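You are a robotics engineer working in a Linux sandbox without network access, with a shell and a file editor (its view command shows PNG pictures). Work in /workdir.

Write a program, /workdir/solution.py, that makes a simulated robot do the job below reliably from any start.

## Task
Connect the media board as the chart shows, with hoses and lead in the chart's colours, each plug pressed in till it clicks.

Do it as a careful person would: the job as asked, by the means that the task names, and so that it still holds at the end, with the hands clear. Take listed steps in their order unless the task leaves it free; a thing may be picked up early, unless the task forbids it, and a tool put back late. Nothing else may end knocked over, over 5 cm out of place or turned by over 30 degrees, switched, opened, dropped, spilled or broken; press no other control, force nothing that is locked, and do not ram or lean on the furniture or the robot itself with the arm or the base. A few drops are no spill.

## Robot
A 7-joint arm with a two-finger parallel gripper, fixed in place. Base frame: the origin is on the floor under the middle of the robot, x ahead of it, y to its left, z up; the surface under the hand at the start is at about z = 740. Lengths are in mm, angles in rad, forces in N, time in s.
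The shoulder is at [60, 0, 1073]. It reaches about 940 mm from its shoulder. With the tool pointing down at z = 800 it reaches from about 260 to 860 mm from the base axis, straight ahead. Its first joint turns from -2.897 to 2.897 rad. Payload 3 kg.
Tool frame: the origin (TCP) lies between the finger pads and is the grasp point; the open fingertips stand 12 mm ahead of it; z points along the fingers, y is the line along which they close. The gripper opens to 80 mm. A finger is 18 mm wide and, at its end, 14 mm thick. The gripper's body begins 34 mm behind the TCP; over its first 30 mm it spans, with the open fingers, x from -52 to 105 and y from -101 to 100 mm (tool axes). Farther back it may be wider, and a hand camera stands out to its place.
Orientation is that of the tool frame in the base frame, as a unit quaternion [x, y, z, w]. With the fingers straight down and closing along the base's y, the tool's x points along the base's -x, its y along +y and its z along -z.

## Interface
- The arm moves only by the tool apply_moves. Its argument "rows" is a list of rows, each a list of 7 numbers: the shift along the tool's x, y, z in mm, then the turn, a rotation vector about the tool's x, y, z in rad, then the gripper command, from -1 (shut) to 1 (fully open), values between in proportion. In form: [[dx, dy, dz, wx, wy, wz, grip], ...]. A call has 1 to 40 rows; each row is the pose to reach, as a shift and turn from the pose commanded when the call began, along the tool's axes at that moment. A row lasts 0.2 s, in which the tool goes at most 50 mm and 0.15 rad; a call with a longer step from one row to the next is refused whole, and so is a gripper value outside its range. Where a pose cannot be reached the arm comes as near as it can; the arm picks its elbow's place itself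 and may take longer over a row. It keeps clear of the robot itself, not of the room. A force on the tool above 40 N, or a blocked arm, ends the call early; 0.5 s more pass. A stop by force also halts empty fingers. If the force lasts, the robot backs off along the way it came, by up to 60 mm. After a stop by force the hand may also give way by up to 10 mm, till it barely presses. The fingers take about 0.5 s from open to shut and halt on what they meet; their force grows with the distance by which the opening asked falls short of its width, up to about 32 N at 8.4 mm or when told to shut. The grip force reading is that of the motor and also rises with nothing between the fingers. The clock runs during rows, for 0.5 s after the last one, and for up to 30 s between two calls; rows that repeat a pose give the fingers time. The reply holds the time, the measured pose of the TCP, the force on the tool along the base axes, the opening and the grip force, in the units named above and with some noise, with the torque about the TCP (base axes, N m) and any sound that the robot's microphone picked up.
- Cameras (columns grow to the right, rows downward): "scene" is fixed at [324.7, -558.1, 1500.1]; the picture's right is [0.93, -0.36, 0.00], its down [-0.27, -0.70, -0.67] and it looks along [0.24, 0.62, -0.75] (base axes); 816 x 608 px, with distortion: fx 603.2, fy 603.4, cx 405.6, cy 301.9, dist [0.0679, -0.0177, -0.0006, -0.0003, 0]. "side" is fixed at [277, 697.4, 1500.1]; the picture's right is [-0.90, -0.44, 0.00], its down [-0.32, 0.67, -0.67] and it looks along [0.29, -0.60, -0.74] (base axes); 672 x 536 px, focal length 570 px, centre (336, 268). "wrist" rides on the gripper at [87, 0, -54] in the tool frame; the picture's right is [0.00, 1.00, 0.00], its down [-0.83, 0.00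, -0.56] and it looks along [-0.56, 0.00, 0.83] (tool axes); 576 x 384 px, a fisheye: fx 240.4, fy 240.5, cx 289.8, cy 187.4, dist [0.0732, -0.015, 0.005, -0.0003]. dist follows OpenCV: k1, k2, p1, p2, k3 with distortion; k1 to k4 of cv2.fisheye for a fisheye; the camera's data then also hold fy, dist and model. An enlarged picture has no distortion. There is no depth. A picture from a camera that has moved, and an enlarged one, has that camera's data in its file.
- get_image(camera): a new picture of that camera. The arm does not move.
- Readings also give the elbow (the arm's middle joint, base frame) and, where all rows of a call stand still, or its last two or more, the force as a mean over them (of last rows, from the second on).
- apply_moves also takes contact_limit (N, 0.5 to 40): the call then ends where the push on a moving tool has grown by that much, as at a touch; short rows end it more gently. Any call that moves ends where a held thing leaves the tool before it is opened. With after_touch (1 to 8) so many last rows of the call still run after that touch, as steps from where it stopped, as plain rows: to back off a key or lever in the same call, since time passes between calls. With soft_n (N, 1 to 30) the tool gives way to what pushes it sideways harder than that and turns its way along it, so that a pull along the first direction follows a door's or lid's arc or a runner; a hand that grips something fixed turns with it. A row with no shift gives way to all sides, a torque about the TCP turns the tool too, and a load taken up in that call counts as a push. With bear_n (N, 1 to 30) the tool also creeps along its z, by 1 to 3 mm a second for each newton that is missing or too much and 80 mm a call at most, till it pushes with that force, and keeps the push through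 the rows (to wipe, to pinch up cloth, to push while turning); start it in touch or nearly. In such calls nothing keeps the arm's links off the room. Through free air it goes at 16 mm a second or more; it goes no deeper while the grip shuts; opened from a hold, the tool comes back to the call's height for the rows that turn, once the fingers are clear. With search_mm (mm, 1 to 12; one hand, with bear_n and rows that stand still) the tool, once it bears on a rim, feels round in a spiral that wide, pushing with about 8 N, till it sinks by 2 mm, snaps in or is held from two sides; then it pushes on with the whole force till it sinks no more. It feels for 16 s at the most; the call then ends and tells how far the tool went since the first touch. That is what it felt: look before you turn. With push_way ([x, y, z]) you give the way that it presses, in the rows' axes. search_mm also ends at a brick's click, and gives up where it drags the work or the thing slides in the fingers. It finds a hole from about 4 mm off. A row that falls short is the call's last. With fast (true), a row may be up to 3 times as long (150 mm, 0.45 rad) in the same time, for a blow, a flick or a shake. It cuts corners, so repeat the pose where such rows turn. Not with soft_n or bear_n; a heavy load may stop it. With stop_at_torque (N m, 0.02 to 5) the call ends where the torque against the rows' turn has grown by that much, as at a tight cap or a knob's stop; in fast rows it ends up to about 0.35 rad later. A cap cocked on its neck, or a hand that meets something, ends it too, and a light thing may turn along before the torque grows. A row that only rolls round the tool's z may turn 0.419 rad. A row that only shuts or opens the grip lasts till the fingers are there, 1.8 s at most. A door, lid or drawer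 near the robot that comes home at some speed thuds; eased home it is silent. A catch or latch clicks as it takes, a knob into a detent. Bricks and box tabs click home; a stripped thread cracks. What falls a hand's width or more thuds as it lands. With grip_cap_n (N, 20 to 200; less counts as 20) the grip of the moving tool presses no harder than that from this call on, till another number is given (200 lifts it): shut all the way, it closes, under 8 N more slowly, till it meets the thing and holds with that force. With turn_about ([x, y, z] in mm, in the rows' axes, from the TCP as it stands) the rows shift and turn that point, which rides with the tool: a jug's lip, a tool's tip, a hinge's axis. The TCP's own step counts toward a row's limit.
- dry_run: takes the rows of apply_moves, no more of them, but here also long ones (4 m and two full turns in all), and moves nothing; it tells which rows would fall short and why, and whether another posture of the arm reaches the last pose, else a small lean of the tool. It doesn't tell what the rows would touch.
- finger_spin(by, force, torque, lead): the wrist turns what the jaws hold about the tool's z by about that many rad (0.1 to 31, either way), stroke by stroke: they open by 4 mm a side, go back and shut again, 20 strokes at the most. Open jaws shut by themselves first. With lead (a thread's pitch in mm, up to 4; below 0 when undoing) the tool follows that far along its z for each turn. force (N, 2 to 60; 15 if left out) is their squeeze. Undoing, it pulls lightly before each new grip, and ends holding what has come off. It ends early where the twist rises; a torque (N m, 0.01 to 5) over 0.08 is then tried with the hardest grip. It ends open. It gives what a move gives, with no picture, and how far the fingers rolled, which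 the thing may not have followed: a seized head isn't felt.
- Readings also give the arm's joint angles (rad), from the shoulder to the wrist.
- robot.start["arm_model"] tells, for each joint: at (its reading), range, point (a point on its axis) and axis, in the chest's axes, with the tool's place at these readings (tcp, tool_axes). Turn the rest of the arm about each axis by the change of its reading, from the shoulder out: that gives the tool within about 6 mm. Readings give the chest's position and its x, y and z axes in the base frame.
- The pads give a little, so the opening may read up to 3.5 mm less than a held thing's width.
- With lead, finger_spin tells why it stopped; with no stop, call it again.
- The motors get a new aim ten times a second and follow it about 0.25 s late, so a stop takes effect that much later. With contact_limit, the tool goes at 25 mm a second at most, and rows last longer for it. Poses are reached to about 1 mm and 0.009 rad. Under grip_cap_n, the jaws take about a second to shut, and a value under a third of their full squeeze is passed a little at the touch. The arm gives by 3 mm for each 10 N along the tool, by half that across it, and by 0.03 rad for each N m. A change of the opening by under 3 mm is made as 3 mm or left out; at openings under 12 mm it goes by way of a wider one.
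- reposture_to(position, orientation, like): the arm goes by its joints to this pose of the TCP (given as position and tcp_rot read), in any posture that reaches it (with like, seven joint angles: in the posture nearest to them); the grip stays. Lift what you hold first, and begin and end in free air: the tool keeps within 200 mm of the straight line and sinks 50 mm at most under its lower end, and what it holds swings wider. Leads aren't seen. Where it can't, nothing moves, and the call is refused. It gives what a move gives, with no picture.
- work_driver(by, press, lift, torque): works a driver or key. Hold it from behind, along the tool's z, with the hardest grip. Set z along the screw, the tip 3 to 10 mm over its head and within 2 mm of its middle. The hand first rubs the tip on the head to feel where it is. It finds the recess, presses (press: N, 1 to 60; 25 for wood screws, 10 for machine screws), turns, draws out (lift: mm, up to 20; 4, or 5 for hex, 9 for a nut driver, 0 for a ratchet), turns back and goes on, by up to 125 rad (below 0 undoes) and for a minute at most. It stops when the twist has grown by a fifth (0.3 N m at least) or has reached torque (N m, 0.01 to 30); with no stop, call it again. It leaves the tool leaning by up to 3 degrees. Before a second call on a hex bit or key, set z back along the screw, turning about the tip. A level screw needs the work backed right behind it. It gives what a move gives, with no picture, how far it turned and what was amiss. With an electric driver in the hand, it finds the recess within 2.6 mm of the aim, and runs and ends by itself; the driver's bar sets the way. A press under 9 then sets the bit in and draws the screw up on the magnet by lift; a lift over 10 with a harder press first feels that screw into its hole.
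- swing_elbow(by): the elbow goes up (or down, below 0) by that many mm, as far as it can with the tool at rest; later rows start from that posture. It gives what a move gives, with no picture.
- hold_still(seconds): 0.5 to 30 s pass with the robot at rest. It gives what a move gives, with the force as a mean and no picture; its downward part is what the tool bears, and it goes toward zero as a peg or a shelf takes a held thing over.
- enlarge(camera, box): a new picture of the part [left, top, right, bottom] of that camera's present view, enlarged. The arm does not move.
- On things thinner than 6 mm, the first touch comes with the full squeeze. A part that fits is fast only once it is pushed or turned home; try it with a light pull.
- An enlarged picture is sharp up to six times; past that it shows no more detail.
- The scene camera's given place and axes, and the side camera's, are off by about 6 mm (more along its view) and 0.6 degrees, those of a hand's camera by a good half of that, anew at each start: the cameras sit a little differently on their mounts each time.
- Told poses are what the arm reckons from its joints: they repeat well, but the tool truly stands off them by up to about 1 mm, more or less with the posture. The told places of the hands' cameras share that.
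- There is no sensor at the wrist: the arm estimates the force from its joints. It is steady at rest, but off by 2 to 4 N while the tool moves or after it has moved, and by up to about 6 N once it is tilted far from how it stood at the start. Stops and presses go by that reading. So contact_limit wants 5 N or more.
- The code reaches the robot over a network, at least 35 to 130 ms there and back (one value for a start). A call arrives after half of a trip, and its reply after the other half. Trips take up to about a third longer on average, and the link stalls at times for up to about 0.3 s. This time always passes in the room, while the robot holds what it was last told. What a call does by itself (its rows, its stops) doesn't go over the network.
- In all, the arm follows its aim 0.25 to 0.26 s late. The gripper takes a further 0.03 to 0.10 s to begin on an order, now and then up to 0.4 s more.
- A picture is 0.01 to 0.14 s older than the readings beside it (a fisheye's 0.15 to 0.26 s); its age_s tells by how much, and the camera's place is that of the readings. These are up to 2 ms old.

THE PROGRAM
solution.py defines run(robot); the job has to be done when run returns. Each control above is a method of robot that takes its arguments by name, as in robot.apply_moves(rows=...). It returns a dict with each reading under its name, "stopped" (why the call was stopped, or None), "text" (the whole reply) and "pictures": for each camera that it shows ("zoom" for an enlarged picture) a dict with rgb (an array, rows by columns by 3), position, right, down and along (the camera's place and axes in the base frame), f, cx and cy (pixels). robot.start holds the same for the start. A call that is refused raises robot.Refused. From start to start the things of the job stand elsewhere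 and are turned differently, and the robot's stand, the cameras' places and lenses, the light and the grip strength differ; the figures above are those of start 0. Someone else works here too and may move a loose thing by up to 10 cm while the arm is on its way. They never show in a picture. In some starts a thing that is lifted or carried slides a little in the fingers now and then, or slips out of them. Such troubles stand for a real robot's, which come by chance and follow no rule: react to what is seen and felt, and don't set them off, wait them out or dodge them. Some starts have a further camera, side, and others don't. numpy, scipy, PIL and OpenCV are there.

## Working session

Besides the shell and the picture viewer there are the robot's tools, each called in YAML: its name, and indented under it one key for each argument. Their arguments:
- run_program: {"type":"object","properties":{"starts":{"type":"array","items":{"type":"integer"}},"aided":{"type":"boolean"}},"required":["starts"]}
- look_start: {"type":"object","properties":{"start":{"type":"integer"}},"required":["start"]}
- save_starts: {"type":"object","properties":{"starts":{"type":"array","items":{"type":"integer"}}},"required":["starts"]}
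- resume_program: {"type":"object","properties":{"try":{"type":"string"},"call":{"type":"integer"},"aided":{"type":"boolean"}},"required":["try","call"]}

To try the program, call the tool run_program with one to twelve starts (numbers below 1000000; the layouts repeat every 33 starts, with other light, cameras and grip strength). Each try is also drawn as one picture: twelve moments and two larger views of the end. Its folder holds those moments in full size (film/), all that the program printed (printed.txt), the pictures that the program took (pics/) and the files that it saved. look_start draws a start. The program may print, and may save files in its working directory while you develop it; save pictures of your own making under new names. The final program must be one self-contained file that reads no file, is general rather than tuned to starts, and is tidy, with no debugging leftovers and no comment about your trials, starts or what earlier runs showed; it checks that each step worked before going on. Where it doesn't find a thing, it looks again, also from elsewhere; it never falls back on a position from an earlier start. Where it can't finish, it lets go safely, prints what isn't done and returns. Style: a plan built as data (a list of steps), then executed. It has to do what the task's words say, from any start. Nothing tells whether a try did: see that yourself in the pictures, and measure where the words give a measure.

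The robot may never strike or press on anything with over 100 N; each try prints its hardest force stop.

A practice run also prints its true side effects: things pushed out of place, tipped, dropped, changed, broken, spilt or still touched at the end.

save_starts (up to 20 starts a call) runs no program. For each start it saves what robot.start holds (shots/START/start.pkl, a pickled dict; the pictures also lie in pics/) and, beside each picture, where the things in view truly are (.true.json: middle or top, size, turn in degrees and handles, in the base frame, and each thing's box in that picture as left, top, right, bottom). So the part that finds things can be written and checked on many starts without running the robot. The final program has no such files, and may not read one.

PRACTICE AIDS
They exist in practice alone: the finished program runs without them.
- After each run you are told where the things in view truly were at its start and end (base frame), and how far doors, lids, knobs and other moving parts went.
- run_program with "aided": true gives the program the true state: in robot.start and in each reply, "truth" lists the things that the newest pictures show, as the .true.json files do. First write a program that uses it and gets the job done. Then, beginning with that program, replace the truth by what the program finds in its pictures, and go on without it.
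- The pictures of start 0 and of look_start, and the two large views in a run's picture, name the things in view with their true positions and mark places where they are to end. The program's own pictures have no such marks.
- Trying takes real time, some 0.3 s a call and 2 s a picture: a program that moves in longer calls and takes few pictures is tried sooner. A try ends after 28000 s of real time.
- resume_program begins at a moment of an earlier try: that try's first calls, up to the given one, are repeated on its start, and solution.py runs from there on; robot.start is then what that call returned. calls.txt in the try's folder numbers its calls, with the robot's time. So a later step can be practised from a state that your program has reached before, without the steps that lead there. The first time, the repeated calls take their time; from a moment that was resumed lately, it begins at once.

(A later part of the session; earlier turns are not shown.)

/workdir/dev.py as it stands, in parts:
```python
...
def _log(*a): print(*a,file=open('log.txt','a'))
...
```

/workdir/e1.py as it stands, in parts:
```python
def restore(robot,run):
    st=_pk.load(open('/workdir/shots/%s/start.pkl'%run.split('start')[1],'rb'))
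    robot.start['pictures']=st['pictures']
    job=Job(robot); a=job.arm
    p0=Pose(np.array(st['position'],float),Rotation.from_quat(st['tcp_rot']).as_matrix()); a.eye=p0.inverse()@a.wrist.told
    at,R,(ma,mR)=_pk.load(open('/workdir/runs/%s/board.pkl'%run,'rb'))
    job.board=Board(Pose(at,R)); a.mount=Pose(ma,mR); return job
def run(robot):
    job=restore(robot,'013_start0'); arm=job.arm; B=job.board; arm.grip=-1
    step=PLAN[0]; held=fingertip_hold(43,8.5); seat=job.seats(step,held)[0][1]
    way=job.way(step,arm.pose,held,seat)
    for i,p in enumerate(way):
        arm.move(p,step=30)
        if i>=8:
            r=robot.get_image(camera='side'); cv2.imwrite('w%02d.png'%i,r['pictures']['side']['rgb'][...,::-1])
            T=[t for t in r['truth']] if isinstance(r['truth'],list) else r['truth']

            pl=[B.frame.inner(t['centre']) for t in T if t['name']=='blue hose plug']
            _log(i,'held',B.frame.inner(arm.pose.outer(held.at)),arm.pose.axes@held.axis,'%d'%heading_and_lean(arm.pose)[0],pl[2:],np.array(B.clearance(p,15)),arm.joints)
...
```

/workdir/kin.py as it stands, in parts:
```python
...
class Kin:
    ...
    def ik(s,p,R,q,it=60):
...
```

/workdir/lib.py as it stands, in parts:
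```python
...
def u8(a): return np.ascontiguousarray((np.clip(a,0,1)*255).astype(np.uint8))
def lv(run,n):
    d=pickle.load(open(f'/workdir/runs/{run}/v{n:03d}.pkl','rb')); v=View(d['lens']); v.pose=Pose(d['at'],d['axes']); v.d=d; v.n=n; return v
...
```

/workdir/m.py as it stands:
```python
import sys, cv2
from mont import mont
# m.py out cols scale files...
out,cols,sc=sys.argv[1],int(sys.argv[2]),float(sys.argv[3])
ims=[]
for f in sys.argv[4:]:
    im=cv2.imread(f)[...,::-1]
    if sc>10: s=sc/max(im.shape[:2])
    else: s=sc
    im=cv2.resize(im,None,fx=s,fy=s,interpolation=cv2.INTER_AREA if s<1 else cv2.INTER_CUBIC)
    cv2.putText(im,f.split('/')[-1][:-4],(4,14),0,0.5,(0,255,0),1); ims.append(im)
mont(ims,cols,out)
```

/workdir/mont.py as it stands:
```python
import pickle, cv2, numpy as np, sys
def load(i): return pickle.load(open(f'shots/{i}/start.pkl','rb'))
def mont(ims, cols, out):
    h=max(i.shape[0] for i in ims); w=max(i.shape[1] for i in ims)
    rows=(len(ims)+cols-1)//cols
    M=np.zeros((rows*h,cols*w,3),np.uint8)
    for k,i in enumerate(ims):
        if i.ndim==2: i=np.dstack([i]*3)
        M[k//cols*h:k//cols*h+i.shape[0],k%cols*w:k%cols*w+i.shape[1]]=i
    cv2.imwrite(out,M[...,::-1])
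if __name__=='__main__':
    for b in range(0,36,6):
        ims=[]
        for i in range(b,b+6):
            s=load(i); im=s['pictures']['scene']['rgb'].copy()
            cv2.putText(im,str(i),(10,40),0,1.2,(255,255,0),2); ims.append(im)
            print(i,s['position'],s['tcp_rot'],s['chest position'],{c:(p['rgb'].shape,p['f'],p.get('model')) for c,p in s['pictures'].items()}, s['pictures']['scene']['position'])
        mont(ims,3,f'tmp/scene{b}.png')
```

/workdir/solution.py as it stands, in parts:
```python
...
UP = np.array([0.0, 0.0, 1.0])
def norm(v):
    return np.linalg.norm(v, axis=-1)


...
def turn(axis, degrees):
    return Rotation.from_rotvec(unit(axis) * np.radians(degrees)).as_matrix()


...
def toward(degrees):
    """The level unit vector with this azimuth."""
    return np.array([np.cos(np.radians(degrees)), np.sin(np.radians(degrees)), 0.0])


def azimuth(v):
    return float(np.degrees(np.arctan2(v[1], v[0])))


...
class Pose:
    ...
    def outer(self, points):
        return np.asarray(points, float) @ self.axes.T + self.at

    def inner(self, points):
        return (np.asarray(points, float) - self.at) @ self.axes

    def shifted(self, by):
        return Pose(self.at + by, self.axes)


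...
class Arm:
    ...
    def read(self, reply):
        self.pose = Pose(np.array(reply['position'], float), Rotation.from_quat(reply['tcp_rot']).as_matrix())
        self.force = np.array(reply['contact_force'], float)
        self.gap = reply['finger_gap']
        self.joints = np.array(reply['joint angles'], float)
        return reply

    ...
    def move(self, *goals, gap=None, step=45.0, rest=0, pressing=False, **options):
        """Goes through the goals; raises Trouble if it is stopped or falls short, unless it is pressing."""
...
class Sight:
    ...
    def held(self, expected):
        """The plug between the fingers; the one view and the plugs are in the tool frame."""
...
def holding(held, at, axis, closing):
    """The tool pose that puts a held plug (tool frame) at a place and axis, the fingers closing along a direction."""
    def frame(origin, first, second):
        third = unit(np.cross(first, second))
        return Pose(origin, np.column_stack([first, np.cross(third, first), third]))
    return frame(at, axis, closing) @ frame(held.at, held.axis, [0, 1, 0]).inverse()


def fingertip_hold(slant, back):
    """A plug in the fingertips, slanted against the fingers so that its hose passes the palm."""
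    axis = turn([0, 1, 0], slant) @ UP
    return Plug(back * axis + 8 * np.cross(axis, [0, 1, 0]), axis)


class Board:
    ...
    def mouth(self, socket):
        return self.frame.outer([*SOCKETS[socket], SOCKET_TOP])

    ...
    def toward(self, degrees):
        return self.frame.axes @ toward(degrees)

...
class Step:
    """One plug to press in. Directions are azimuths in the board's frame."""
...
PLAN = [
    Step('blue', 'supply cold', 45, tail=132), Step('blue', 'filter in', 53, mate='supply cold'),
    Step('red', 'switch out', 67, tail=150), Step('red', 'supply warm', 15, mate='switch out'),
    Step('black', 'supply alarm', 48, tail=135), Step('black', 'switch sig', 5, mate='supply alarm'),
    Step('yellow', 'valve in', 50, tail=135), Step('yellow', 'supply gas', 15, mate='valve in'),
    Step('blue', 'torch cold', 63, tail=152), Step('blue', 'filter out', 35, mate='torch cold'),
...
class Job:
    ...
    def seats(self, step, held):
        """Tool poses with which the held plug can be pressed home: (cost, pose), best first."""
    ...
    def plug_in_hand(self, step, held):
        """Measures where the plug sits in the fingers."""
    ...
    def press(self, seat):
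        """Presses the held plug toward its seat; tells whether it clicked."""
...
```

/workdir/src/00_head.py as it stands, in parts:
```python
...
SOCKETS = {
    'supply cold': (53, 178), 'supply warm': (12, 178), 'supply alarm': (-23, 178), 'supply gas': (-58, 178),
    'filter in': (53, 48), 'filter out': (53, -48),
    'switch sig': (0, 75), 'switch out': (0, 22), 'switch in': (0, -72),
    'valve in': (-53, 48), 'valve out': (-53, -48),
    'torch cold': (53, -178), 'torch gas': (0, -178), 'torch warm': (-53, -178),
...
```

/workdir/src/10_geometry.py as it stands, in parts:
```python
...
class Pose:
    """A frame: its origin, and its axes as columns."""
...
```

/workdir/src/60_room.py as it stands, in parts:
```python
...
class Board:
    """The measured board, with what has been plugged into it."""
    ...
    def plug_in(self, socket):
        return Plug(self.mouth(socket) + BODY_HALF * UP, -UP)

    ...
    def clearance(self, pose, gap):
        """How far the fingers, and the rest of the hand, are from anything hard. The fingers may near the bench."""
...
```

resume_program:
  try: "013_start0"
  call: 30
  aided: true

```text
start 0: the program ran to its end; ended at 61 s after 21 calls; force stops 0; side effects: mb blue1 a is still touched; picture: runs/016_start0/film.png
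truly, at the start (base frame, mm): blue hose middle [487.0, -148.0, 744.0]; blue hose plug middle [492.0, 1.0, 747.0], turned 177.0 degrees; blue hose plug middle [482.0, -298.0, 747.0], turned 176.0 degrees; blue hose middle [633.0, 284.0, 744.0]; blue hose plug middle [637.0, 433.0, 747.0], turned 177.0 degrees; blue hose plug middle [629.0, 134.0, 747.0], turned 177.0 degrees; red hose middle [484.0, 300.0, 744.0]; red hose plug middle [497.0, 449.0, 747.0], turned 177.0 degrees; red hose plug middle [472.0, 151.0, 747.0], turned 176.0 degrees; red hose middle [576.0, -144.0, 744.0]; red hose plug middle [581.0, 6.0, 747.0], turned -180.0 degrees; red hose plug middle [571.0, -293.0, 747.0], turned 179.0 degrees; yellow hose middle [547.0, 308.0, 744.0]; yellow hose plug middle [567.0, 456.0, 747.0], turned 173.0 degrees; yellow hose plug middle [527.0, 160.0, 747.0], turned 172.0 degrees; yellow hose middle [534.0, -55.0, 744.0]
truly, at the end (base frame, mm): blue hose middle [487.0, -148.0, 744.0]; blue hose plug middle [492.0, 1.0, 747.0], turned 177.0 degrees; blue hose plug middle [482.0, -298.0, 747.0], turned 176.0 degrees; blue hose middle [809.0, 359.0, 865.0]; blue hose plug middle [790.0, 274.0, 844.0], turned 42.0 degrees; blue hose plug middle [820.0, 449.0, 762.0], turned 113.0 degrees; red hose middle [484.0, 300.0, 744.0]; red hose plug middle [497.0, 449.0, 747.0], turned 177.0 degrees; red hose plug middle [472.0, 151.0, 747.0], turned 176.0 degrees; red hose middle [576.0, -144.0, 744.0]; red hose plug middle [581.0, 6.0, 747.0], turned -180.0 degrees; red hose plug middle [571.0, -293.0, 747.0], turned 179.0 degrees; yellow hose middle [547.0, 308.0, 744.0]; yellow hose plug middle [567.0, 456.0, 747.0], turned 173.0 degrees; yellow hose plug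 middle [527.0, 160.0, 747.0], turned 172.0 degrees; yellow hose middle [534.0, -55.0, 744.0]
```

```bash
cd /workdir && cat runs/016_start0/log.txt | tail -9; python3 m.py tmp/a.png 4 420 runs/016_start0/w*.png
```

```text
    try: _r2(robot)
         ~~~^^^^^^^
  File "solution.py", line 989, in run
    arm.move(p,step=30)
    ~~~~~~~~^^^^^^^^^^^
  File "solution.py", line 214, in move
    raise Trouble(f'a move ended early ({fault})')
<run_path>.Trouble: a move ended early (out of reach)
```

View /workdir/tmp/a.png

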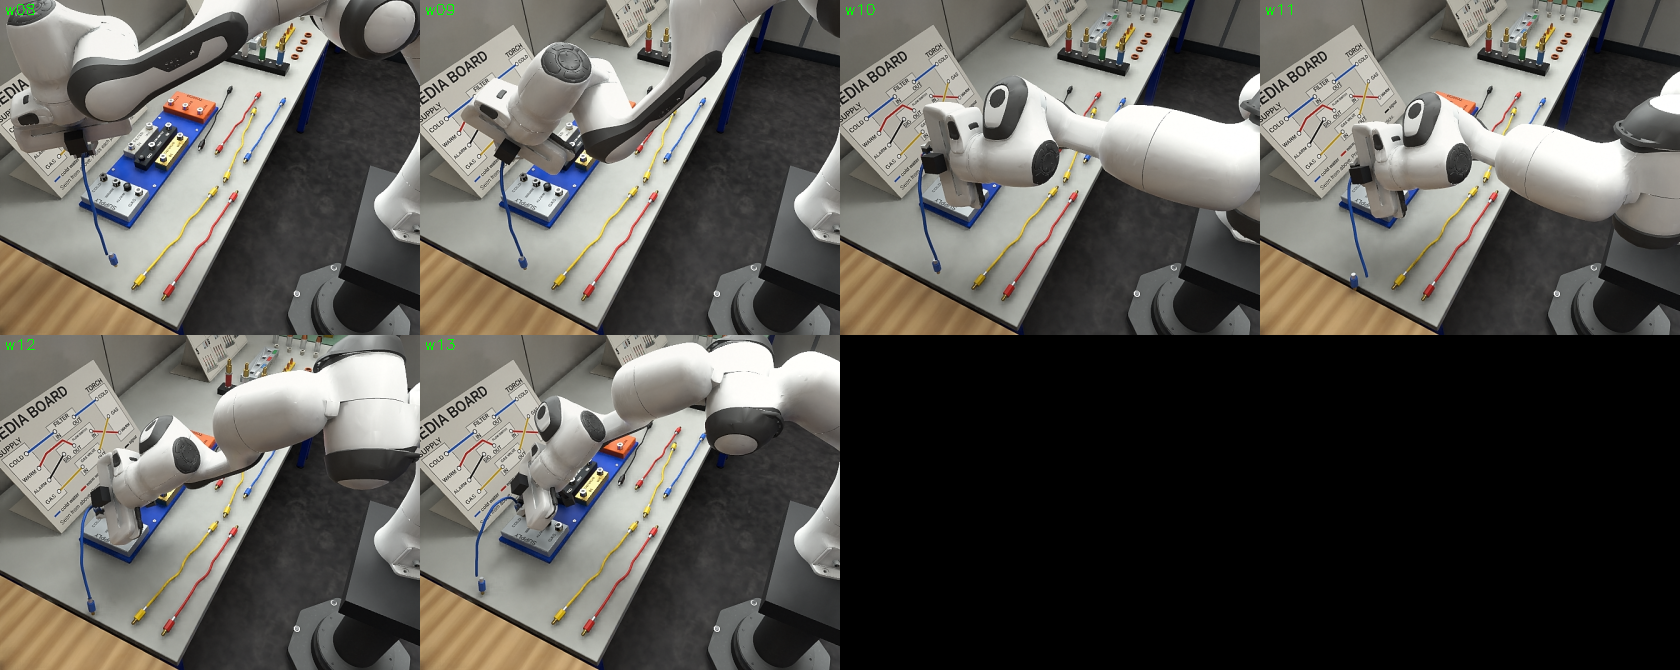

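```bash
cd /workdir && head -7 runs/016_start0/log.txt; python3 m.py tmp/a.png 2 800 runs/016_start0/w1[23].png;  cat t4.py | head -50
```

```text
8 held [-27.2 267.5 249.9] [ 0.5 -0.5 -0.7] 132 [array([-25.7, 265.4, 248.8]), array([-119.5,  376.6,   71.8])] [22. 22.] [ 0.3  0.7  0.3  1.2 -0.3  1.2 -1.7]
9 held [-27.2 267.6 250.6] [ 0.5 -0.6 -0.6] 101 [array([-26.7, 266.4, 249.8]), array([-105.5,  379.6,   58.8])] [22. 22.] [ 0.5  0.5 -0.   1.8 -0.6  0.3 -0.8]
10 held [-28.5 267.7 250.1] [ 0.6 -0.6 -0.5] 67 [array([-27.7, 265.4, 248.8]), array([-100.5,  392.6,   59.8])] [22. 22.] [ 1.6  1.2 -1.4  1.8 -1.1 -0.3  1. ]
11 held [-12.8 251.6 174.1] [ 0.5 -0.6 -0.6] 63 [array([-11.7, 249.4, 172.8]), array([-129.5,  407.6,   21.8])] [22. 22.] [ 1.4  1.3 -1.4  1.8 -0.9 -0.4  1.1]
12 held [ -0.7 236.5 140.6] [ 0.3 -0.3 -0.9] 51 [array([ -0.8, 235.4, 138.8]), array([-76.5, 399.5,  22.8])] [22. 22.] [ 1.   1.  -0.9  1.7 -1.1 -0.4  1. ]
13 held [ 19.4 216.1 115.1] [ 0.1 -0.1 -1. ] 44 [array([ 19.2, 215.4, 112.8]), array([ 32.5, 388.4,  22.8])] [22. 22.] [ 0.5  1.  -0.5  1.2 -1.8 -0.6  1.7]
Traceback (most recent call last):
from lib import *
from kin import Kin
K=Kin(load(0))
B=Board(Pose(np.array([795.,140,740]),np.eye(3)))
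seq=[('filter in',None),('supply cold','filter in'),('switch out',None),('supply warm','switch out'),('supply alarm',None),('switch sig','supply alarm'),('valve in',None),('supply gas','valve in'),
('torch cold',None),('filter out','torch cold'),('switch in',None),('torch gas',None),('torch warm','switch in'),('valve out','torch gas')]
held=fingertip_hold(44,8); H=range(-20,100,10); print('%14s'%'',' '.join('%9d'%h for h in H))
for s,m in seq:
    o=[]
    for h in H:
        P=holding(held,B.plug_in(s).at,-UP,toward(h+90))
        o.append('%4d/%-4d'%(min(B.clearance(P,26)),min(99,B.hose_clearance(P,26,m))))
    print('%14s'%s,' '.join(o))
    o=[]
    for h in H:
        r=''
        for c in [(695,40),(695,240),(795,40),(795,190),(745,240)]:
            P=holding(held,B.plug_in(s).at+[c[0]-795,c[1]-140,20],-UP,toward(h+90)); a=np.arctan2(P.at[1],P.at[0])
            Q=np.array([[a+k*.3,.6,-k,1.6,w,.5,np.radians(-h)+a-w*.7] for k in (0,) for w in (-1,0,1)]); lo,hi=K.lo.copy(),K.hi.copy(); K.lo[2],K.hi[2]=-.3,.3
            q,e=K.ik(P.at,P.axes,Q,40); K.lo,K.hi=lo,hi
            if e.min()<2e-3: r+='o'; continue
            q,e=K.ik(P.at,P.axes,[[a+k*.3,.9,-k,1.6,w,.5,np.radians(-h)+a-w*.7] for k in (-1,1) for w in (-1,0,1)],40); r+='s' if e.min()<2e-3 else '-'
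        o.append('%9s'%r)
    print('%14s'%'',' '.join(o))
    B.seated[s]=1
    if m: B.hoses[m]=bow(B.plug_in(m),B.plug_in(s))
    else: d=toward(140); c=B.mouth(s)+195*d; c[2]=760; B.hoses[s]=bow(B.plug_in(s),Plug(c,unit(d-UP)))
print({k:v[:,2].max().round() for k,v in B.hoses.items()})
```

View /workdir/tmp/a.png

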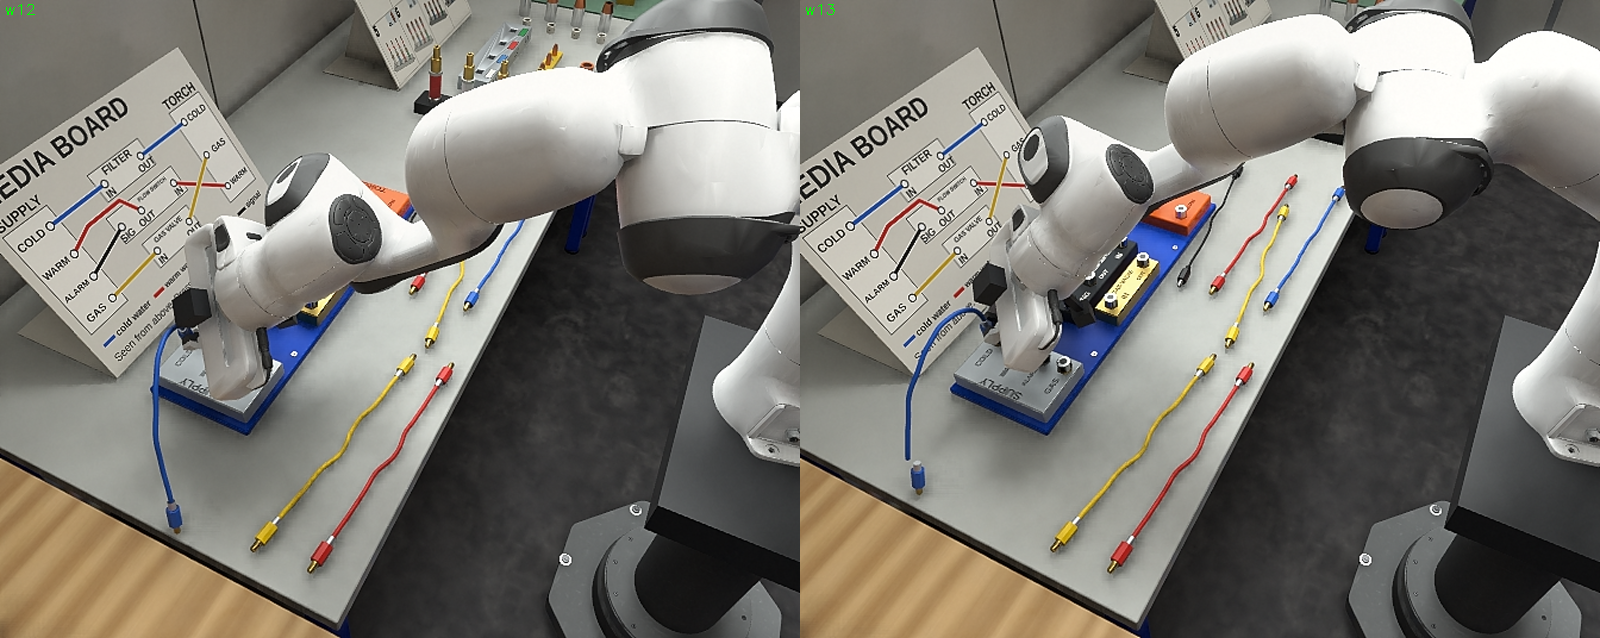

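```bash
cd /workdir && python3 - <<'EOF'
s=open('e1.py').read()
head=s[:s.index('def run(robot)')]; tail=s[s.index('_r2=run'):]
open('ehead.py','w').write(head); open('etail.py','w').write(tail)
EOF
cat > e2.py <<'EOF'
def run(robot):
    job=restore(robot,'013_start0'); arm=job.arm; B=job.board; arm.grip=-1
    step=PLAN[0]; held=fingertip_hold(43,8.5); seat=job.seats(step,held)[0][1]
    way=job.way(step,arm.pose,held,seat)
    arm.move(*way[:3],step=30)
    def P(x,y,z,h,tilt): return holding(held,B.frame.outer([x,y,z]),turn(toward(h+90),tilt)@-UP,toward(h+90))
    n=[0]
    def show(tag):
        r=robot.enlarge(camera='scene',box=[480,250,816,608]); cv2.imwrite('w%02d.png'%n[0],r['pictures']['zoom']['rgb'][...,::-1])
        pl=[t for t in r['truth'] if t['name']=='blue hose plug' and t['centre'][0]>600]
        a=arm.pose.outer(held.at); f=max(pl,key=lambda t:norm(np.array(t['centre'])-a)); d=np.array(f['centre'])-a
        _log(n[0],tag,arm.time,'az %.0f r %.0f z %.0f'%(azimuth(d),norm(d[:2]),f['centre'][2]-740),f['yaw'],f['tilt']); n[0]+=1
    arm.move(P(-150,-300,280,-50,45),P(-10,-425,250,-50,45),P(-10,-425,175,-50,45),P(-30,-400,80,-50,0),rest=3); show('z80 h-50')
    for h in (-30,-10,25): arm.move(P(-30,-400,80,h,0)); show('z80 h%d'%h)
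    arm.read(robot.hold_still(seconds=5)); show('wait')
    arm.move(P(-30,-400,64,25,0)); show('z64')
    for h in (5,-15,-50): arm.move(P(-30,-400,64,h,0)); show('z64 h%d'%h)
    arm.read(robot.hold_still(seconds=5)); show('wait')
    for h in (-25,0,25):
        for k in (-20,-15,-10,-5,0): arm.move(P(-30,-400,64,h+k,0),rest=10)
        show('slow h%d'%h)
EOF
cat src/*.py dev.py ehead.py e2.py etail.py > solution.py
```

```text
(no output)
```

resume_program:
  try: "013_start0"
  call: 30
  aided: true

```text
start 0: the program ran to its end; ended at 110 s after 39 calls; force stops 0; side effects: mb blue1 a is still touched; picture: runs/017_start0/film.png
truly, at the start (base frame, mm): blue hose middle [487.0, -148.0, 744.0]; blue hose plug middle [492.0, 1.0, 747.0], turned 177.0 degrees; blue hose plug middle [482.0, -298.0, 747.0], turned 176.0 degrees; blue hose middle [633.0, 284.0, 744.0]; blue hose plug middle [637.0, 433.0, 747.0], turned 177.0 degrees; blue hose plug middle [629.0, 134.0, 747.0], turned 177.0 degrees; red hose middle [484.0, 300.0, 744.0]; red hose plug middle [497.0, 449.0, 747.0], turned 177.0 degrees; red hose plug middle [472.0, 151.0, 747.0], turned 176.0 degrees; red hose middle [576.0, -144.0, 744.0]; red hose plug middle [581.0, 6.0, 747.0], turned -180.0 degrees; red hose plug middle [571.0, -293.0, 747.0], turned 179.0 degrees; yellow hose middle [547.0, 308.0, 744.0]; yellow hose plug middle [567.0, 456.0, 747.0], turned 173.0 degrees; yellow hose plug middle [527.0, 160.0, 747.0], turned 172.0 degrees; yellow hose middle [534.0, -55.0, 744.0]
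truly, at the end (base frame, mm): blue hose middle [487.0, -148.0, 744.0]; blue hose plug middle [492.0, 1.0, 747.0], turned 177.0 degrees; blue hose plug middle [482.0, -298.0, 747.0], turned 176.0 degrees; blue hose middle [808.0, -316.0, 839.0]; blue hose plug middle [715.0, -310.0, 803.0], turned 25.0 degrees; blue hose plug middle [920.0, -336.0, 759.0], turned -31.0 degrees; red hose middle [484.0, 300.0, 744.0]; red hose plug middle [497.0, 449.0, 747.0], turned 177.0 degrees; red hose plug middle [472.0, 151.0, 747.0], turned 176.0 degrees; red hose middle [576.0, -144.0, 744.0]; red hose plug middle [581.0, 6.0, 747.0], turned -180.0 degrees; yellow hose middle [547.0, 308.0, 744.0]; yellow hose plug middle [567.0, 456.0, 747.0], turned 173.0 degrees; yellow hose plug middle [527.0, 160.0, 747.0], turned 172.0 degrees; yellow hose middle [534.0, -55.0, 744.0]; yellow hose plug middle [517.0, 93.0, 747.0], turned -173.0 degrees
```

```bash
cd /workdir && cat runs/017_start0/log.txt; python3 m.py tmp/a.png 5 320 runs/017_start0/w*.png
```

```text
0 z80 h-50 45.7 az -53 r 195 z 21 -55.0 34
1 z80 h-30 47.0 az -52 r 195 z 21 -67.0 35
2 z80 h-10 48.3 az -51 r 195 z 21 -81.0 35
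3 z80 h25 50.0 az -10 r 196 z 21 -38.0 35
4 wait 55.7 az -8 r 195 z 21 -32.0 35
5 z64 56.6 az -7 r 203 z 20 -32.0 38
6 z64 h5 57.9 az -7 r 204 z 20 -21.0 37
7 z64 h-15 59.2 az -7 r 205 z 20 -8.0 38
8 z64 h-50 61.7 az -8 r 204 z 20 20.0 41
9 wait 67.4 az -8 r 204 z 20 20.0 41
10 slow h-25 82.2 az -8 r 206 z 20 7.0 40
11 slow h0 96.2 az -8 r 206 z 20 -12.0 40
12 slow h25 110.3 az -7 r 206 z 19 -31.0 42
```

View /workdir/tmp/a.png

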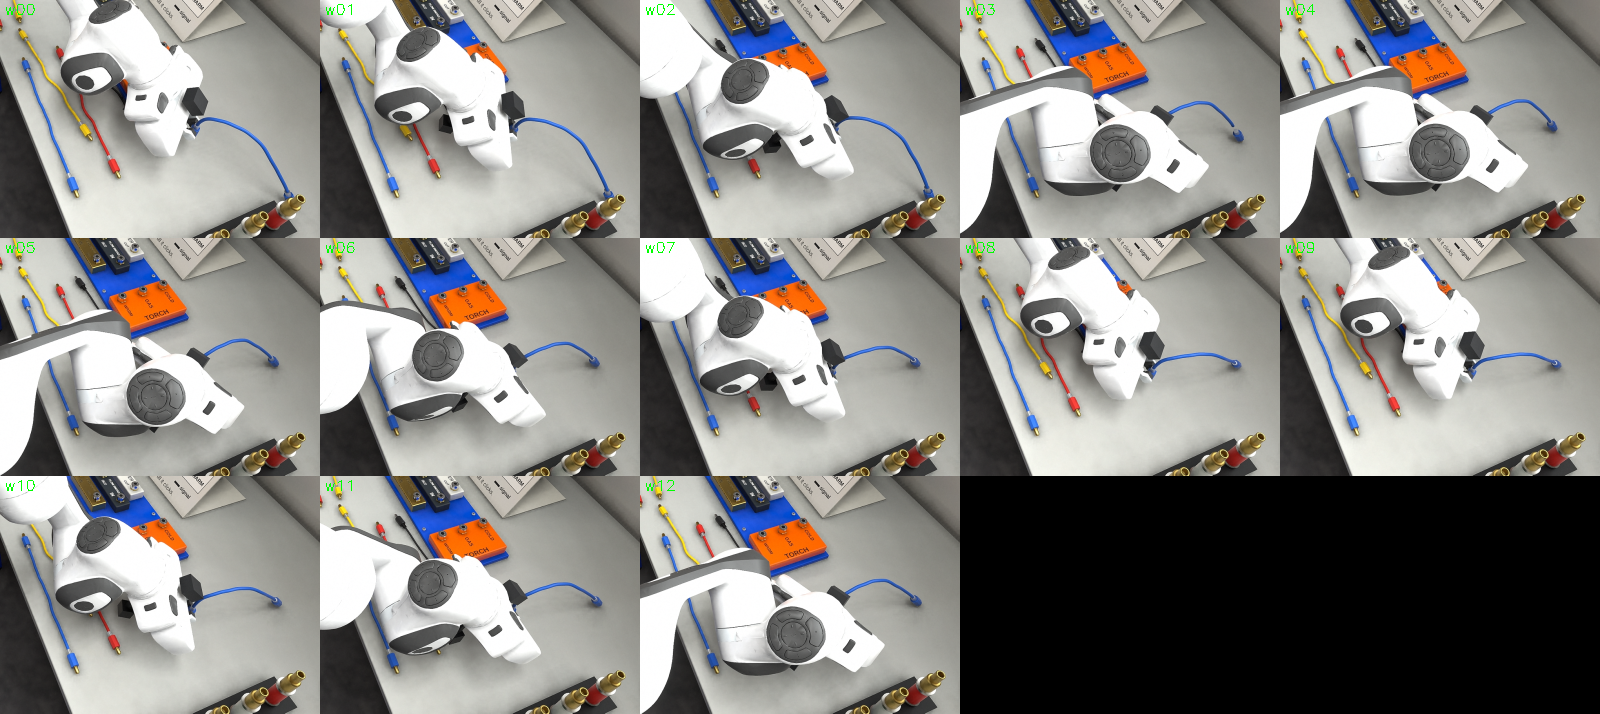

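```bash
cd /workdir && cat > t8.py <<'EOF'
from lib import *
from kin import Kin
K=Kin(load(0)); print(K.lo,K.hi)
B=Board(Pose(np.array([795.,140,740]),np.eye(3)))
held=fingertip_hold(43,8.5); H=[-135,-120,-105,-90,-75,-60,-45,45,60,75,90,105,120,135,150,165]; print('%12s'%'',' '.join('%8d'%h for h in H))
for s in SOCKETS:
    o=[]
    for h in H:
        P=holding(held,B.plug_in(s).at,-UP,toward(h+90)); r='%3d'%min(B.clearance(P,22))
        for c in [(695,40),(695,240),(795,40),(795,190),(745,240)]:
            P=holding(held,B.plug_in(s).at+[c[0]-795,c[1]-140,22],-UP,toward(h+90)); a=np.arctan2(P.at[1],P.at[0])
            Q=np.array([[a+k*.3,.6,-k,1.6,w,.5,np.radians(-h)+a-w*.7] for k in (0,) for w in (-1,0,1)]); lo,hi=K.lo.copy(),K.hi.copy(); K.lo[2],K.hi[2]=-.5,.5
            q,e=K.ik(P.at,P.axes,Q,40); K.lo,K.hi=lo,hi
            if e.min()<2e-3: r+='o'; continue
            q,e=K.ik(P.at,P.axes,[[a+k*.3,.9,-k,1.6,w,.5,np.radians(-h)+a-w*.7] for k in (-1,1) for w in (-1,0,1)],40); r+='s' if e.min()<2e-3 else '-'
        o.append('%8s'%r)
    print('%12s'%s,' '.join(o))
EOF
python3 t8.py; python3 - <<'EOF'
import json,glob,collections
for i in range(33):
    for f in glob.glob(f'shots/{i}/pics/*.true.json'):
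        n=[t for t in json.load(open(f))['things'] if 'hose' not in t['name']]
        if n: print(i,n[0])
EOF
```

```text
[-2.86 -1.73 -2.86  0.1  -2.86 -0.58 -3.65] [2.86 1.73 2.86 3.04 2.86 3.12 2.08]
                 -135     -120     -105      -90      -75      -60      -45       45       60       75       90      105      120      135      150      165
 supply cold -38----- -34----- -25----- -18s----  -4o----   6o-o--   2ooo--   3ooooo  -8ooooo  -4ooooo -18ooo-o -25oo--- -34o---- -38----- -54----- -64-----
 supply warm  -1-----   2-----   6s----   6s----   5o-o--   6ooo--   2ooooo   6ooooo   2ooooo  -2ooooo  -3ooooo  -4ooo-o   2oo---  -1o---- -22o---- -31-----
supply alarm   2-----   6-----   5s----   6s----   5s-o--   6ooo-o   6ooooo   6ooooo   5ooooo  -7ooooo   2ooooo  -7ooooo   3ooo-o   6oo---   6o----   0o----
  supply gas   2-----   6-----   5s----   6s-s--   6sso--   6soooo   6soooo   6ooooo   6ooooo   3ooooo  -8ooooo   2ooooo  -6ooooo   2ooo-o   6oo---   2o----
   filter in -38----- -34----- -25s---- -18o----  -4ooo--   4ooooo   6ooooo   0ooooo  -4ooooo  -4ooooo -18ooooo -25oo--o -34oo--- -38o---- -54----- -64-----
  filter out -38----- -34s---- -25s---- -18oso--  -4ooooo  -2ooooo   0ooooo   6ooooo   1ooooo  -4ooooo -18oo-oo -25oo--o -34oo--- -38----- -54----- -64-----
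  switch sig   2-----  -8-----  -2s----  -3sso--  -7soo-o  -6ooooo   2soooo   3ooooo  -2ooooo  -2ooooo   3ooooo  -2ooooo  -2oo--o   3oo--- -11o---- -20o----
  switch out   6-----   6s----   6s----   6sso-s   6soooo   6soooo   6soooo   2ooooo   2ooooo   3ooooo   2ooooo   3ooooo   2oo--o   2oo--- -11oo--- -20o----
   switch in   2-----  -4s----  -2sso-s   2ssoos  -2ssooo  -4soooo   2soooo   3ooooo  -9ooooo   1ooooo  -9ooooo   1ooooo  -9oo--o   3oo--o -11oo--- -20o----
    valve in   6-----   2s----  -7s-s--  -8ssoss   3ssooo   6ssooo   6soooo   6ooooo   6ooooo   2ooooo   0ooooo  -2ooooo  -4ooooo   0ooo-o   2oo--o   2oo---
   valve out   0s----  -2s-s--  -2sssss   0ssoss   2ssoos   6ssooo   6ssooo   6ooooo   6ooooo   3ooooo  -8ooooo   0ooooo   1ooooo   6oo-oo   6oo--o   2oo---
  torch cold -38----- -34s---- -25os--- -18ooo-o  -4ooooo  -9ooooo   3ooooo   2ooooo   6ooooo  -4ooooo -18oo-oo -25oo--o -34-o--- -38----- -54----- -64-----
   torch gas   6s----   1ss---   0ssoos  -9osooo   0osooo   1ssooo   6ssooo   6ooooo   6ooooo   6ooooo   6ooooo   6oo-oo   6oo--o   6oo--o -11-o--- -20-o---
  torch warm   3s----  -9sssss   1ssoss  -8ssoos   3ssoos   6ssoos   6osoos   6ooooo   6ooooo   6ooooo   6ooooo   6ooooo   6oo-oo   2oo--o   2oo--o   2oo--o
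```

```bash
cd /workdir && cat > e3.py <<'EOF'
def run(robot):
    job=restore(robot,'013_start0'); arm=job.arm; B=job.board; arm.grip=-1
    step=Step('blue','filter in',53,tail=145); held=fingertip_hold(43,8.5); seat=job.seats(step,held)[0][1]
    way=job.way(step,arm.pose,held,seat)
    arm.move(*way[:3],step=30)
    def P(p,h,tilt,az):
        T=turn(toward(az+90),tilt); return holding(held,B.frame.outer(p),T@-UP,T@toward(h+90))
    n=[0]
    def show(tag):
        r=robot.enlarge(camera='side',box=[40,120,440,520]); cv2.imwrite('w%02d.png'%n[0],r['pictures']['zoom']['rgb'][...,::-1])
        pl=[t for t in r['truth'] if t['name']=='blue hose plug' and abs(t['centre'][2]-747)>1]
        a=arm.pose.outer(held.at) if tag!='free' else B.mouth(step.socket); f=max(pl,key=lambda t:norm(np.array(t['centre'])-a)); d=np.array(f['centre'])-a
        _log(n[0],tag,arm.time,'az %.0f r %.0f'%(azimuth(d),norm(d[:2])),B.frame.inner(f['centre']),f['yaw'],f['tilt'],arm.joints); n[0]+=1
    S=np.array([*SOCKETS[step.socket],0.]); t=toward(145)
    arm.move(P([-240,150,260],-90,45,-90),P([-240,150,260],0,45,0),P([-200,100,260],53,45,53),rest=5); show('turned')
    arm.move(P(S+100*t+260*UP,53,30,110),P(S+60*t+240*UP,53,25,160),step=15,rest=10); show('precessed')
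    for out,z,tilt in ((30,165,22),(10,120,15),(4,95,8),(0,82,0)):
        arm.move(P(S+out*t+z*UP,53,tilt,160),step=15); show('z%d'%z)
    held=job.plug_in_hand(step,held); job.press(job.seats(step,held)[0][1]); show('in')
    arm.move(arm.aim,gap=22,pressing=True); back=arm.aim.shifted(-70*arm.aim.axes[:,2]); arm.move(back,back.shifted(50*UP-80*back.axes[:,2]),rest=10); show('free')
EOF
cat src/*.py dev.py ehead.py e3.py etail.py > solution.py
```

```text
(no output)
```

resume_program:
  try: "013_start0"
  call: 30
  aided: true

```text
start 0: the program ran to its end; ended at 70 s after 24 calls; force stops 0; side effects: none; picture: runs/018_start0/film.png
truly, at the start (base frame, mm): blue hose middle [487.0, -148.0, 744.0]; blue hose plug middle [492.0, 1.0, 747.0], turned 177.0 degrees; blue hose plug middle [482.0, -298.0, 747.0], turned 176.0 degrees; blue hose middle [633.0, 284.0, 744.0]; blue hose plug middle [637.0, 433.0, 747.0], turned 177.0 degrees; blue hose plug middle [629.0, 134.0, 747.0], turned 177.0 degrees; red hose middle [484.0, 300.0, 744.0]; red hose plug middle [497.0, 449.0, 747.0], turned 177.0 degrees; red hose plug middle [472.0, 151.0, 747.0], turned 176.0 degrees; red hose middle [576.0, -144.0, 744.0]; red hose plug middle [581.0, 6.0, 747.0], turned -180.0 degrees; red hose plug middle [571.0, -293.0, 747.0], turned 179.0 degrees; yellow hose middle [547.0, 308.0, 744.0]; yellow hose plug middle [567.0, 456.0, 747.0], turned 173.0 degrees; yellow hose plug middle [527.0, 160.0, 747.0], turned 172.0 degrees; yellow hose middle [534.0, -55.0, 744.0]
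truly, at the end (base frame, mm): blue hose middle [487.0, -148.0, 744.0]; blue hose plug middle [492.0, 1.0, 747.0], turned 177.0 degrees; blue hose plug middle [482.0, -298.0, 747.0], turned 176.0 degrees; blue hose middle [803.0, 236.0, 837.0]; blue hose plug middle [798.0, 138.0, 803.0], turned 53.0 degrees; blue hose plug middle [804.0, 359.0, 766.0], turned 126.0 degrees; red hose middle [484.0, 300.0, 744.0]; red hose plug middle [497.0, 449.0, 747.0], turned 177.0 degrees; red hose plug middle [472.0, 151.0, 747.0], turned 176.0 degrees; red hose middle [576.0, -144.0, 744.0]; red hose plug middle [581.0, 6.0, 747.0], turned -180.0 degrees; red hose plug middle [571.0, -293.0, 747.0], turned 179.0 degrees; yellow hose middle [547.0, 308.0, 744.0]; yellow hose plug middle [567.0, 456.0, 747.0], turned 173.0 degrees; yellow hose plug middle [527.0, 160.0, 747.0], turned 172.0 degrees; yellow hose middle [534.0, -55.0, 744.0]
```

```bash
cd /workdir && cat runs/018_start0/log.txt; python3 m.py tmp/a.png 4 400 runs/018_start0/w*.png
```

```text
0 turned 45.8 az 62 r 162 [-123.7  242.6   91.8] 61.0 13 [ 0.7  0.  -0.3  2.2 -0.   1.  -0.5]
1 precessed 51.7 az 122 r 144 [-71.8 206.5  95.8] -180.0 11 [-0.7  0.8  1.2  2.   0.9 -0.3 -2.1]
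2 z165 53.6 az 121 r 182 [-64.8 221.5  58.8] -180.0 23 [-0.6  1.   1.1  1.9  0.8 -0.3 -2.1]
3 z120 55.1 az 121 r 210 [-62.8 234.5  55.8] -179.0 39 [-0.5  0.9  0.9  1.8  0.9 -0.1 -2. ]
4 z95 56.2 az 121 r 214 [-59.8 233.5  54.8] -178.0 45 [-0.4  0.9  0.7  1.7  0.9  0.1 -1.9]
5 z82 57.3 az 121 r 214 [-56.8 232.5  51.8] -179.0 56 [-0.3  0.9  0.5  1.7  0.8  0.3 -1.7]
 57.3  held v0 fit 0.68 tip along -0.1 n -0.5 y 0.1 pitch 0.1 gap 13.9 [-0.3  0.9  0.5  1.7  0.8  0.3 -1.7]
 60.8  press 7 [-0.2  0.1 -4.4] [-1.   1.5  3.3] 13.9 []
 62.4  press 18 [-0.3 -0.1 -9.3] [-4.1  1.3 17. ] 13.9 []
 63.6  press 22 [ -0.2   0.  -13.7] [-7.2  1.7 15.3] 13.9 ['heard: snap']
6 in 64.8 az 88 r 220 [ 59.3 268.3  25.8] 126.0 45 [-0.3  0.9  0.6  1.6  0.8  0.3 -1.7]
7 free 69.5 az 88 r 220 [ 59.3 268.3  25.8] 126.0 45 [-0.6  0.4  0.6  2.   0.9  0.5 -1.7]
```

View /workdir/tmp/a.png

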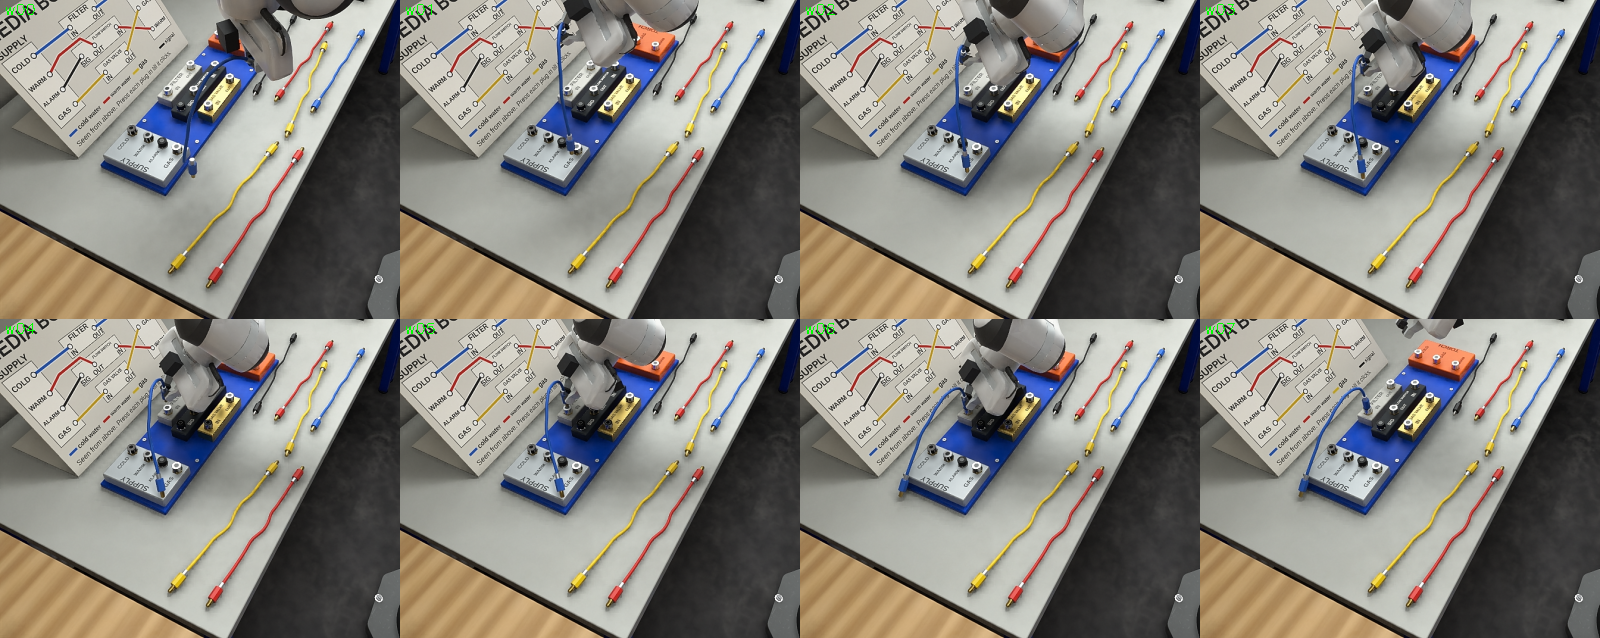

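```bash
cd /workdir && python3 m.py tmp/a.png 2 800 runs/018_start0/w0[1567].png; python3 - <<'EOF'
from lib import *
v=lv('018_start0',0); cv2.imwrite('tmp/b.png',u8(v.rgb)[...,::-1])
EOF
```

```text
(no output)
```

View /workdir/tmp/a.png

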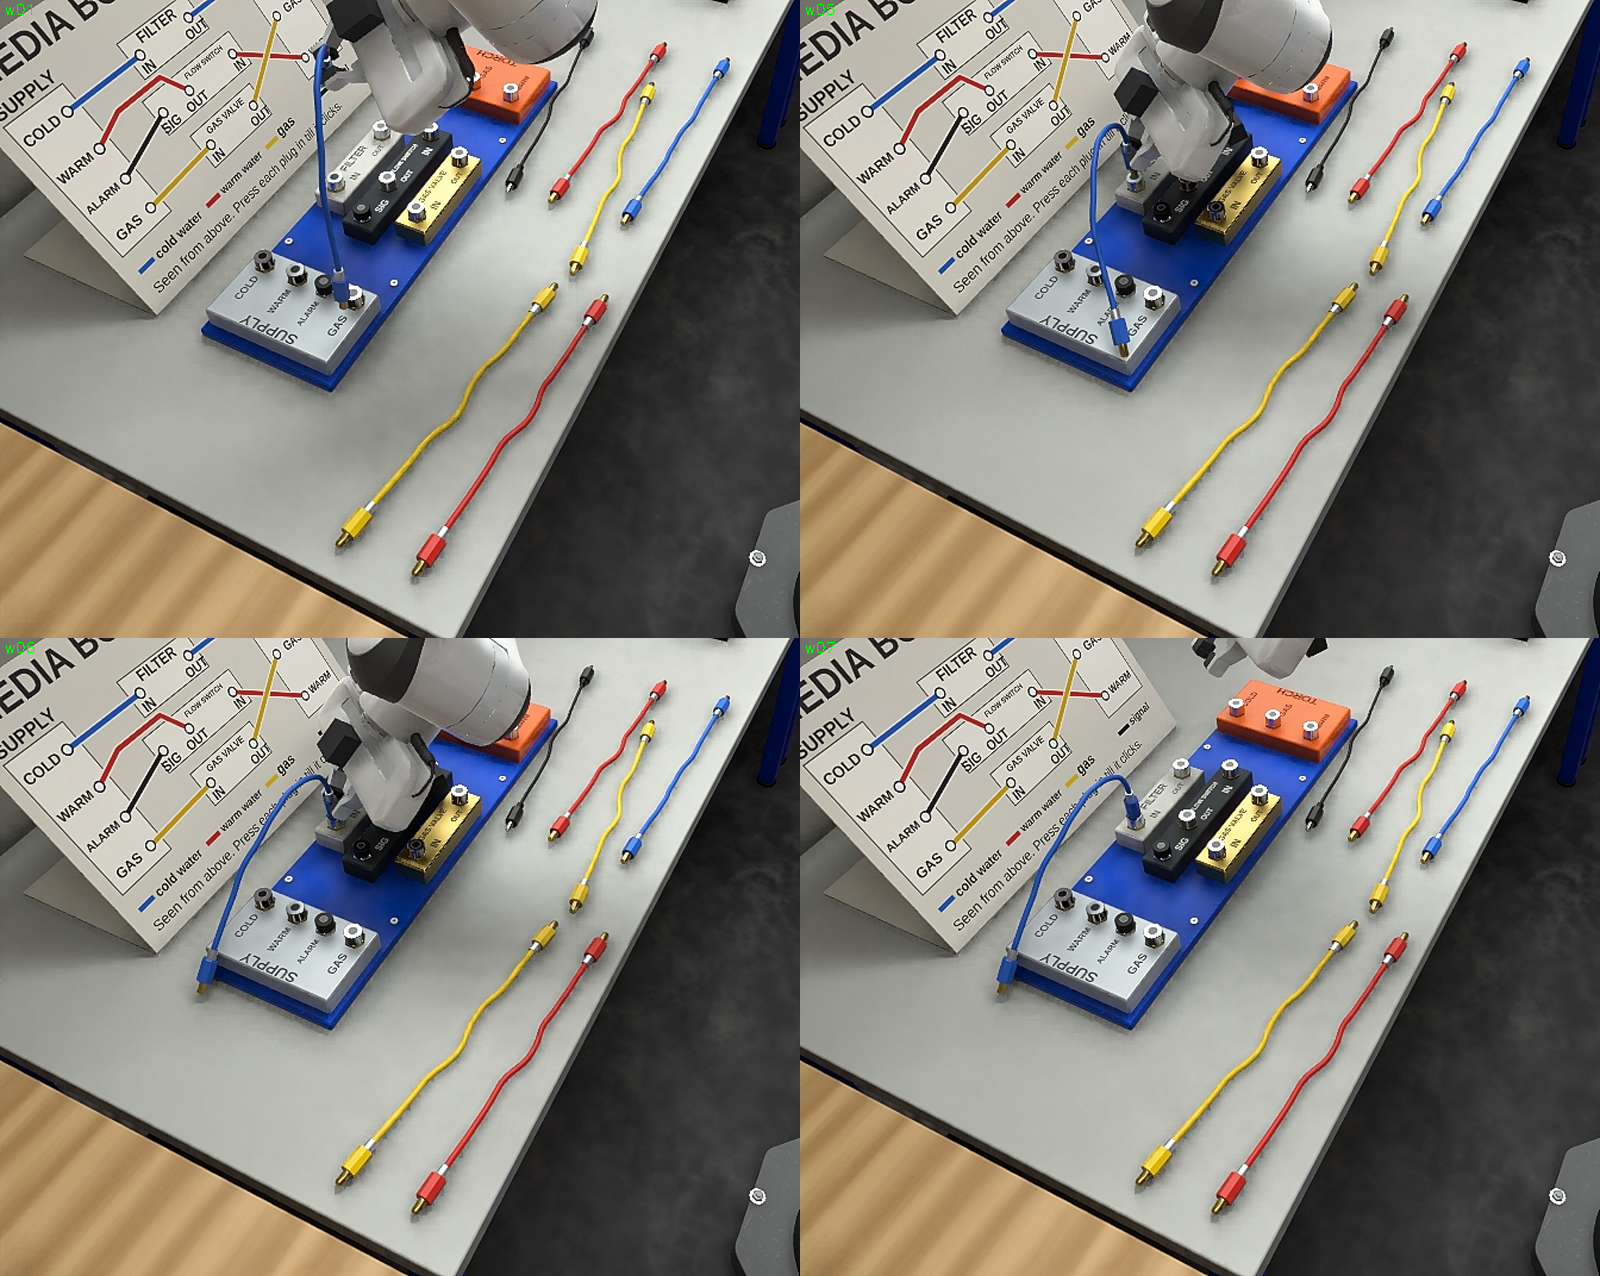

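```bash
cd /workdir && python3 - <<'EOF'
s=open('e3.py').read()
a=s.index("    arm.move(P([-240,150,260],-90"); b=s.index("    held=job.plug_in_hand")
s=s[:a]+'''    g=B.frame.inner(arm.pose.outer(held.at)); l=toward(-92)
    arm.move(P(g+30*UP,-92,90,-92),P(g+30*l+110*UP,-92,90,-92),P(g+90*l+200*UP,-92,90,-92),P(g+160*l+280*UP,-92,90,-92),step=30,rest=5); show('lifted')
    C=np.array([-220,100,290.]); A=60
    arm.move(P(C,-40,90,-40),P(C,A,90,A),rest=10); show('turned')
    for r,tl in ((40,85),(75,70),(90,50),(90,25),(90,0)):
        arm.move(P(C,A-r,tl,A),rest=10); show('roll %d tilt %d'%(r,tl))
    arm.read(robot.hold_still(seconds=4)); show('wait')
    arm.move(P([-100,80,230],53,0,0),rest=15); show('h53')
    for out,z,tilt in ((55,170,0),(25,120,0),(0,82,0)):
        arm.move(P(S+out*t+z*UP,53,tilt,160),step=15); show('z%d'%z)
'''+s[b:]
s=s.replace("    arm.move(*way[:3],step=30)\n","").replace("box=[40,120,440,520]","box=[80,100,520,520]")
open('e4.py','w').write(s)
EOF
cat src/*.py dev.py ehead.py e4.py etail.py > solution.py
```

```text
(no output)
```

resume_program:
  try: "013_start0"
  call: 30
  aided: true

```text
start 0: the program ran to its end; ended at 79 s after 19 calls; force stops 0; side effects: mb blue1 a is still touched; picture: runs/019_start0/film.png
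truly, at the start (base frame, mm): blue hose middle [487.0, -148.0, 744.0]; blue hose plug middle [492.0, 1.0, 747.0], turned 177.0 degrees; blue hose plug middle [482.0, -298.0, 747.0], turned 176.0 degrees; blue hose middle [633.0, 284.0, 744.0]; blue hose plug middle [637.0, 433.0, 747.0], turned 177.0 degrees; blue hose plug middle [629.0, 134.0, 747.0], turned 177.0 degrees; red hose middle [484.0, 300.0, 744.0]; red hose plug middle [497.0, 449.0, 747.0], turned 177.0 degrees; red hose plug middle [472.0, 151.0, 747.0], turned 176.0 degrees; red hose middle [576.0, -144.0, 744.0]; red hose plug middle [581.0, 6.0, 747.0], turned -180.0 degrees; red hose plug middle [571.0, -293.0, 747.0], turned 179.0 degrees; yellow hose middle [547.0, 308.0, 744.0]; yellow hose plug middle [567.0, 456.0, 747.0], turned 173.0 degrees; yellow hose plug middle [527.0, 160.0, 747.0], turned 172.0 degrees; yellow hose middle [534.0, -55.0, 744.0]
truly, at the end (base frame, mm): blue hose middle [487.0, -148.0, 744.0]; blue hose plug middle [492.0, 1.0, 747.0], turned 177.0 degrees; blue hose plug middle [482.0, -298.0, 747.0], turned 176.0 degrees; blue hose middle [681.0, 225.0, 910.0]; blue hose plug middle [727.0, 170.0, 921.0], turned 53.0 degrees; blue hose plug middle [644.0, 265.0, 782.0], turned -150.0 degrees; red hose middle [484.0, 300.0, 744.0]; red hose plug middle [497.0, 449.0, 747.0], turned 177.0 degrees; red hose plug middle [472.0, 151.0, 747.0], turned 176.0 degrees; red hose middle [576.0, -144.0, 744.0]; red hose plug middle [581.0, 6.0, 747.0], turned -180.0 degrees; red hose plug middle [571.0, -293.0, 747.0], turned 179.0 degrees; yellow hose middle [547.0, 308.0, 744.0]; yellow hose plug middle [567.0, 456.0, 747.0], turned 173.0 degrees; yellow hose plug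 middle [527.0, 160.0, 747.0], turned 172.0 degrees; yellow hose middle [534.0, -55.0, 744.0]
```

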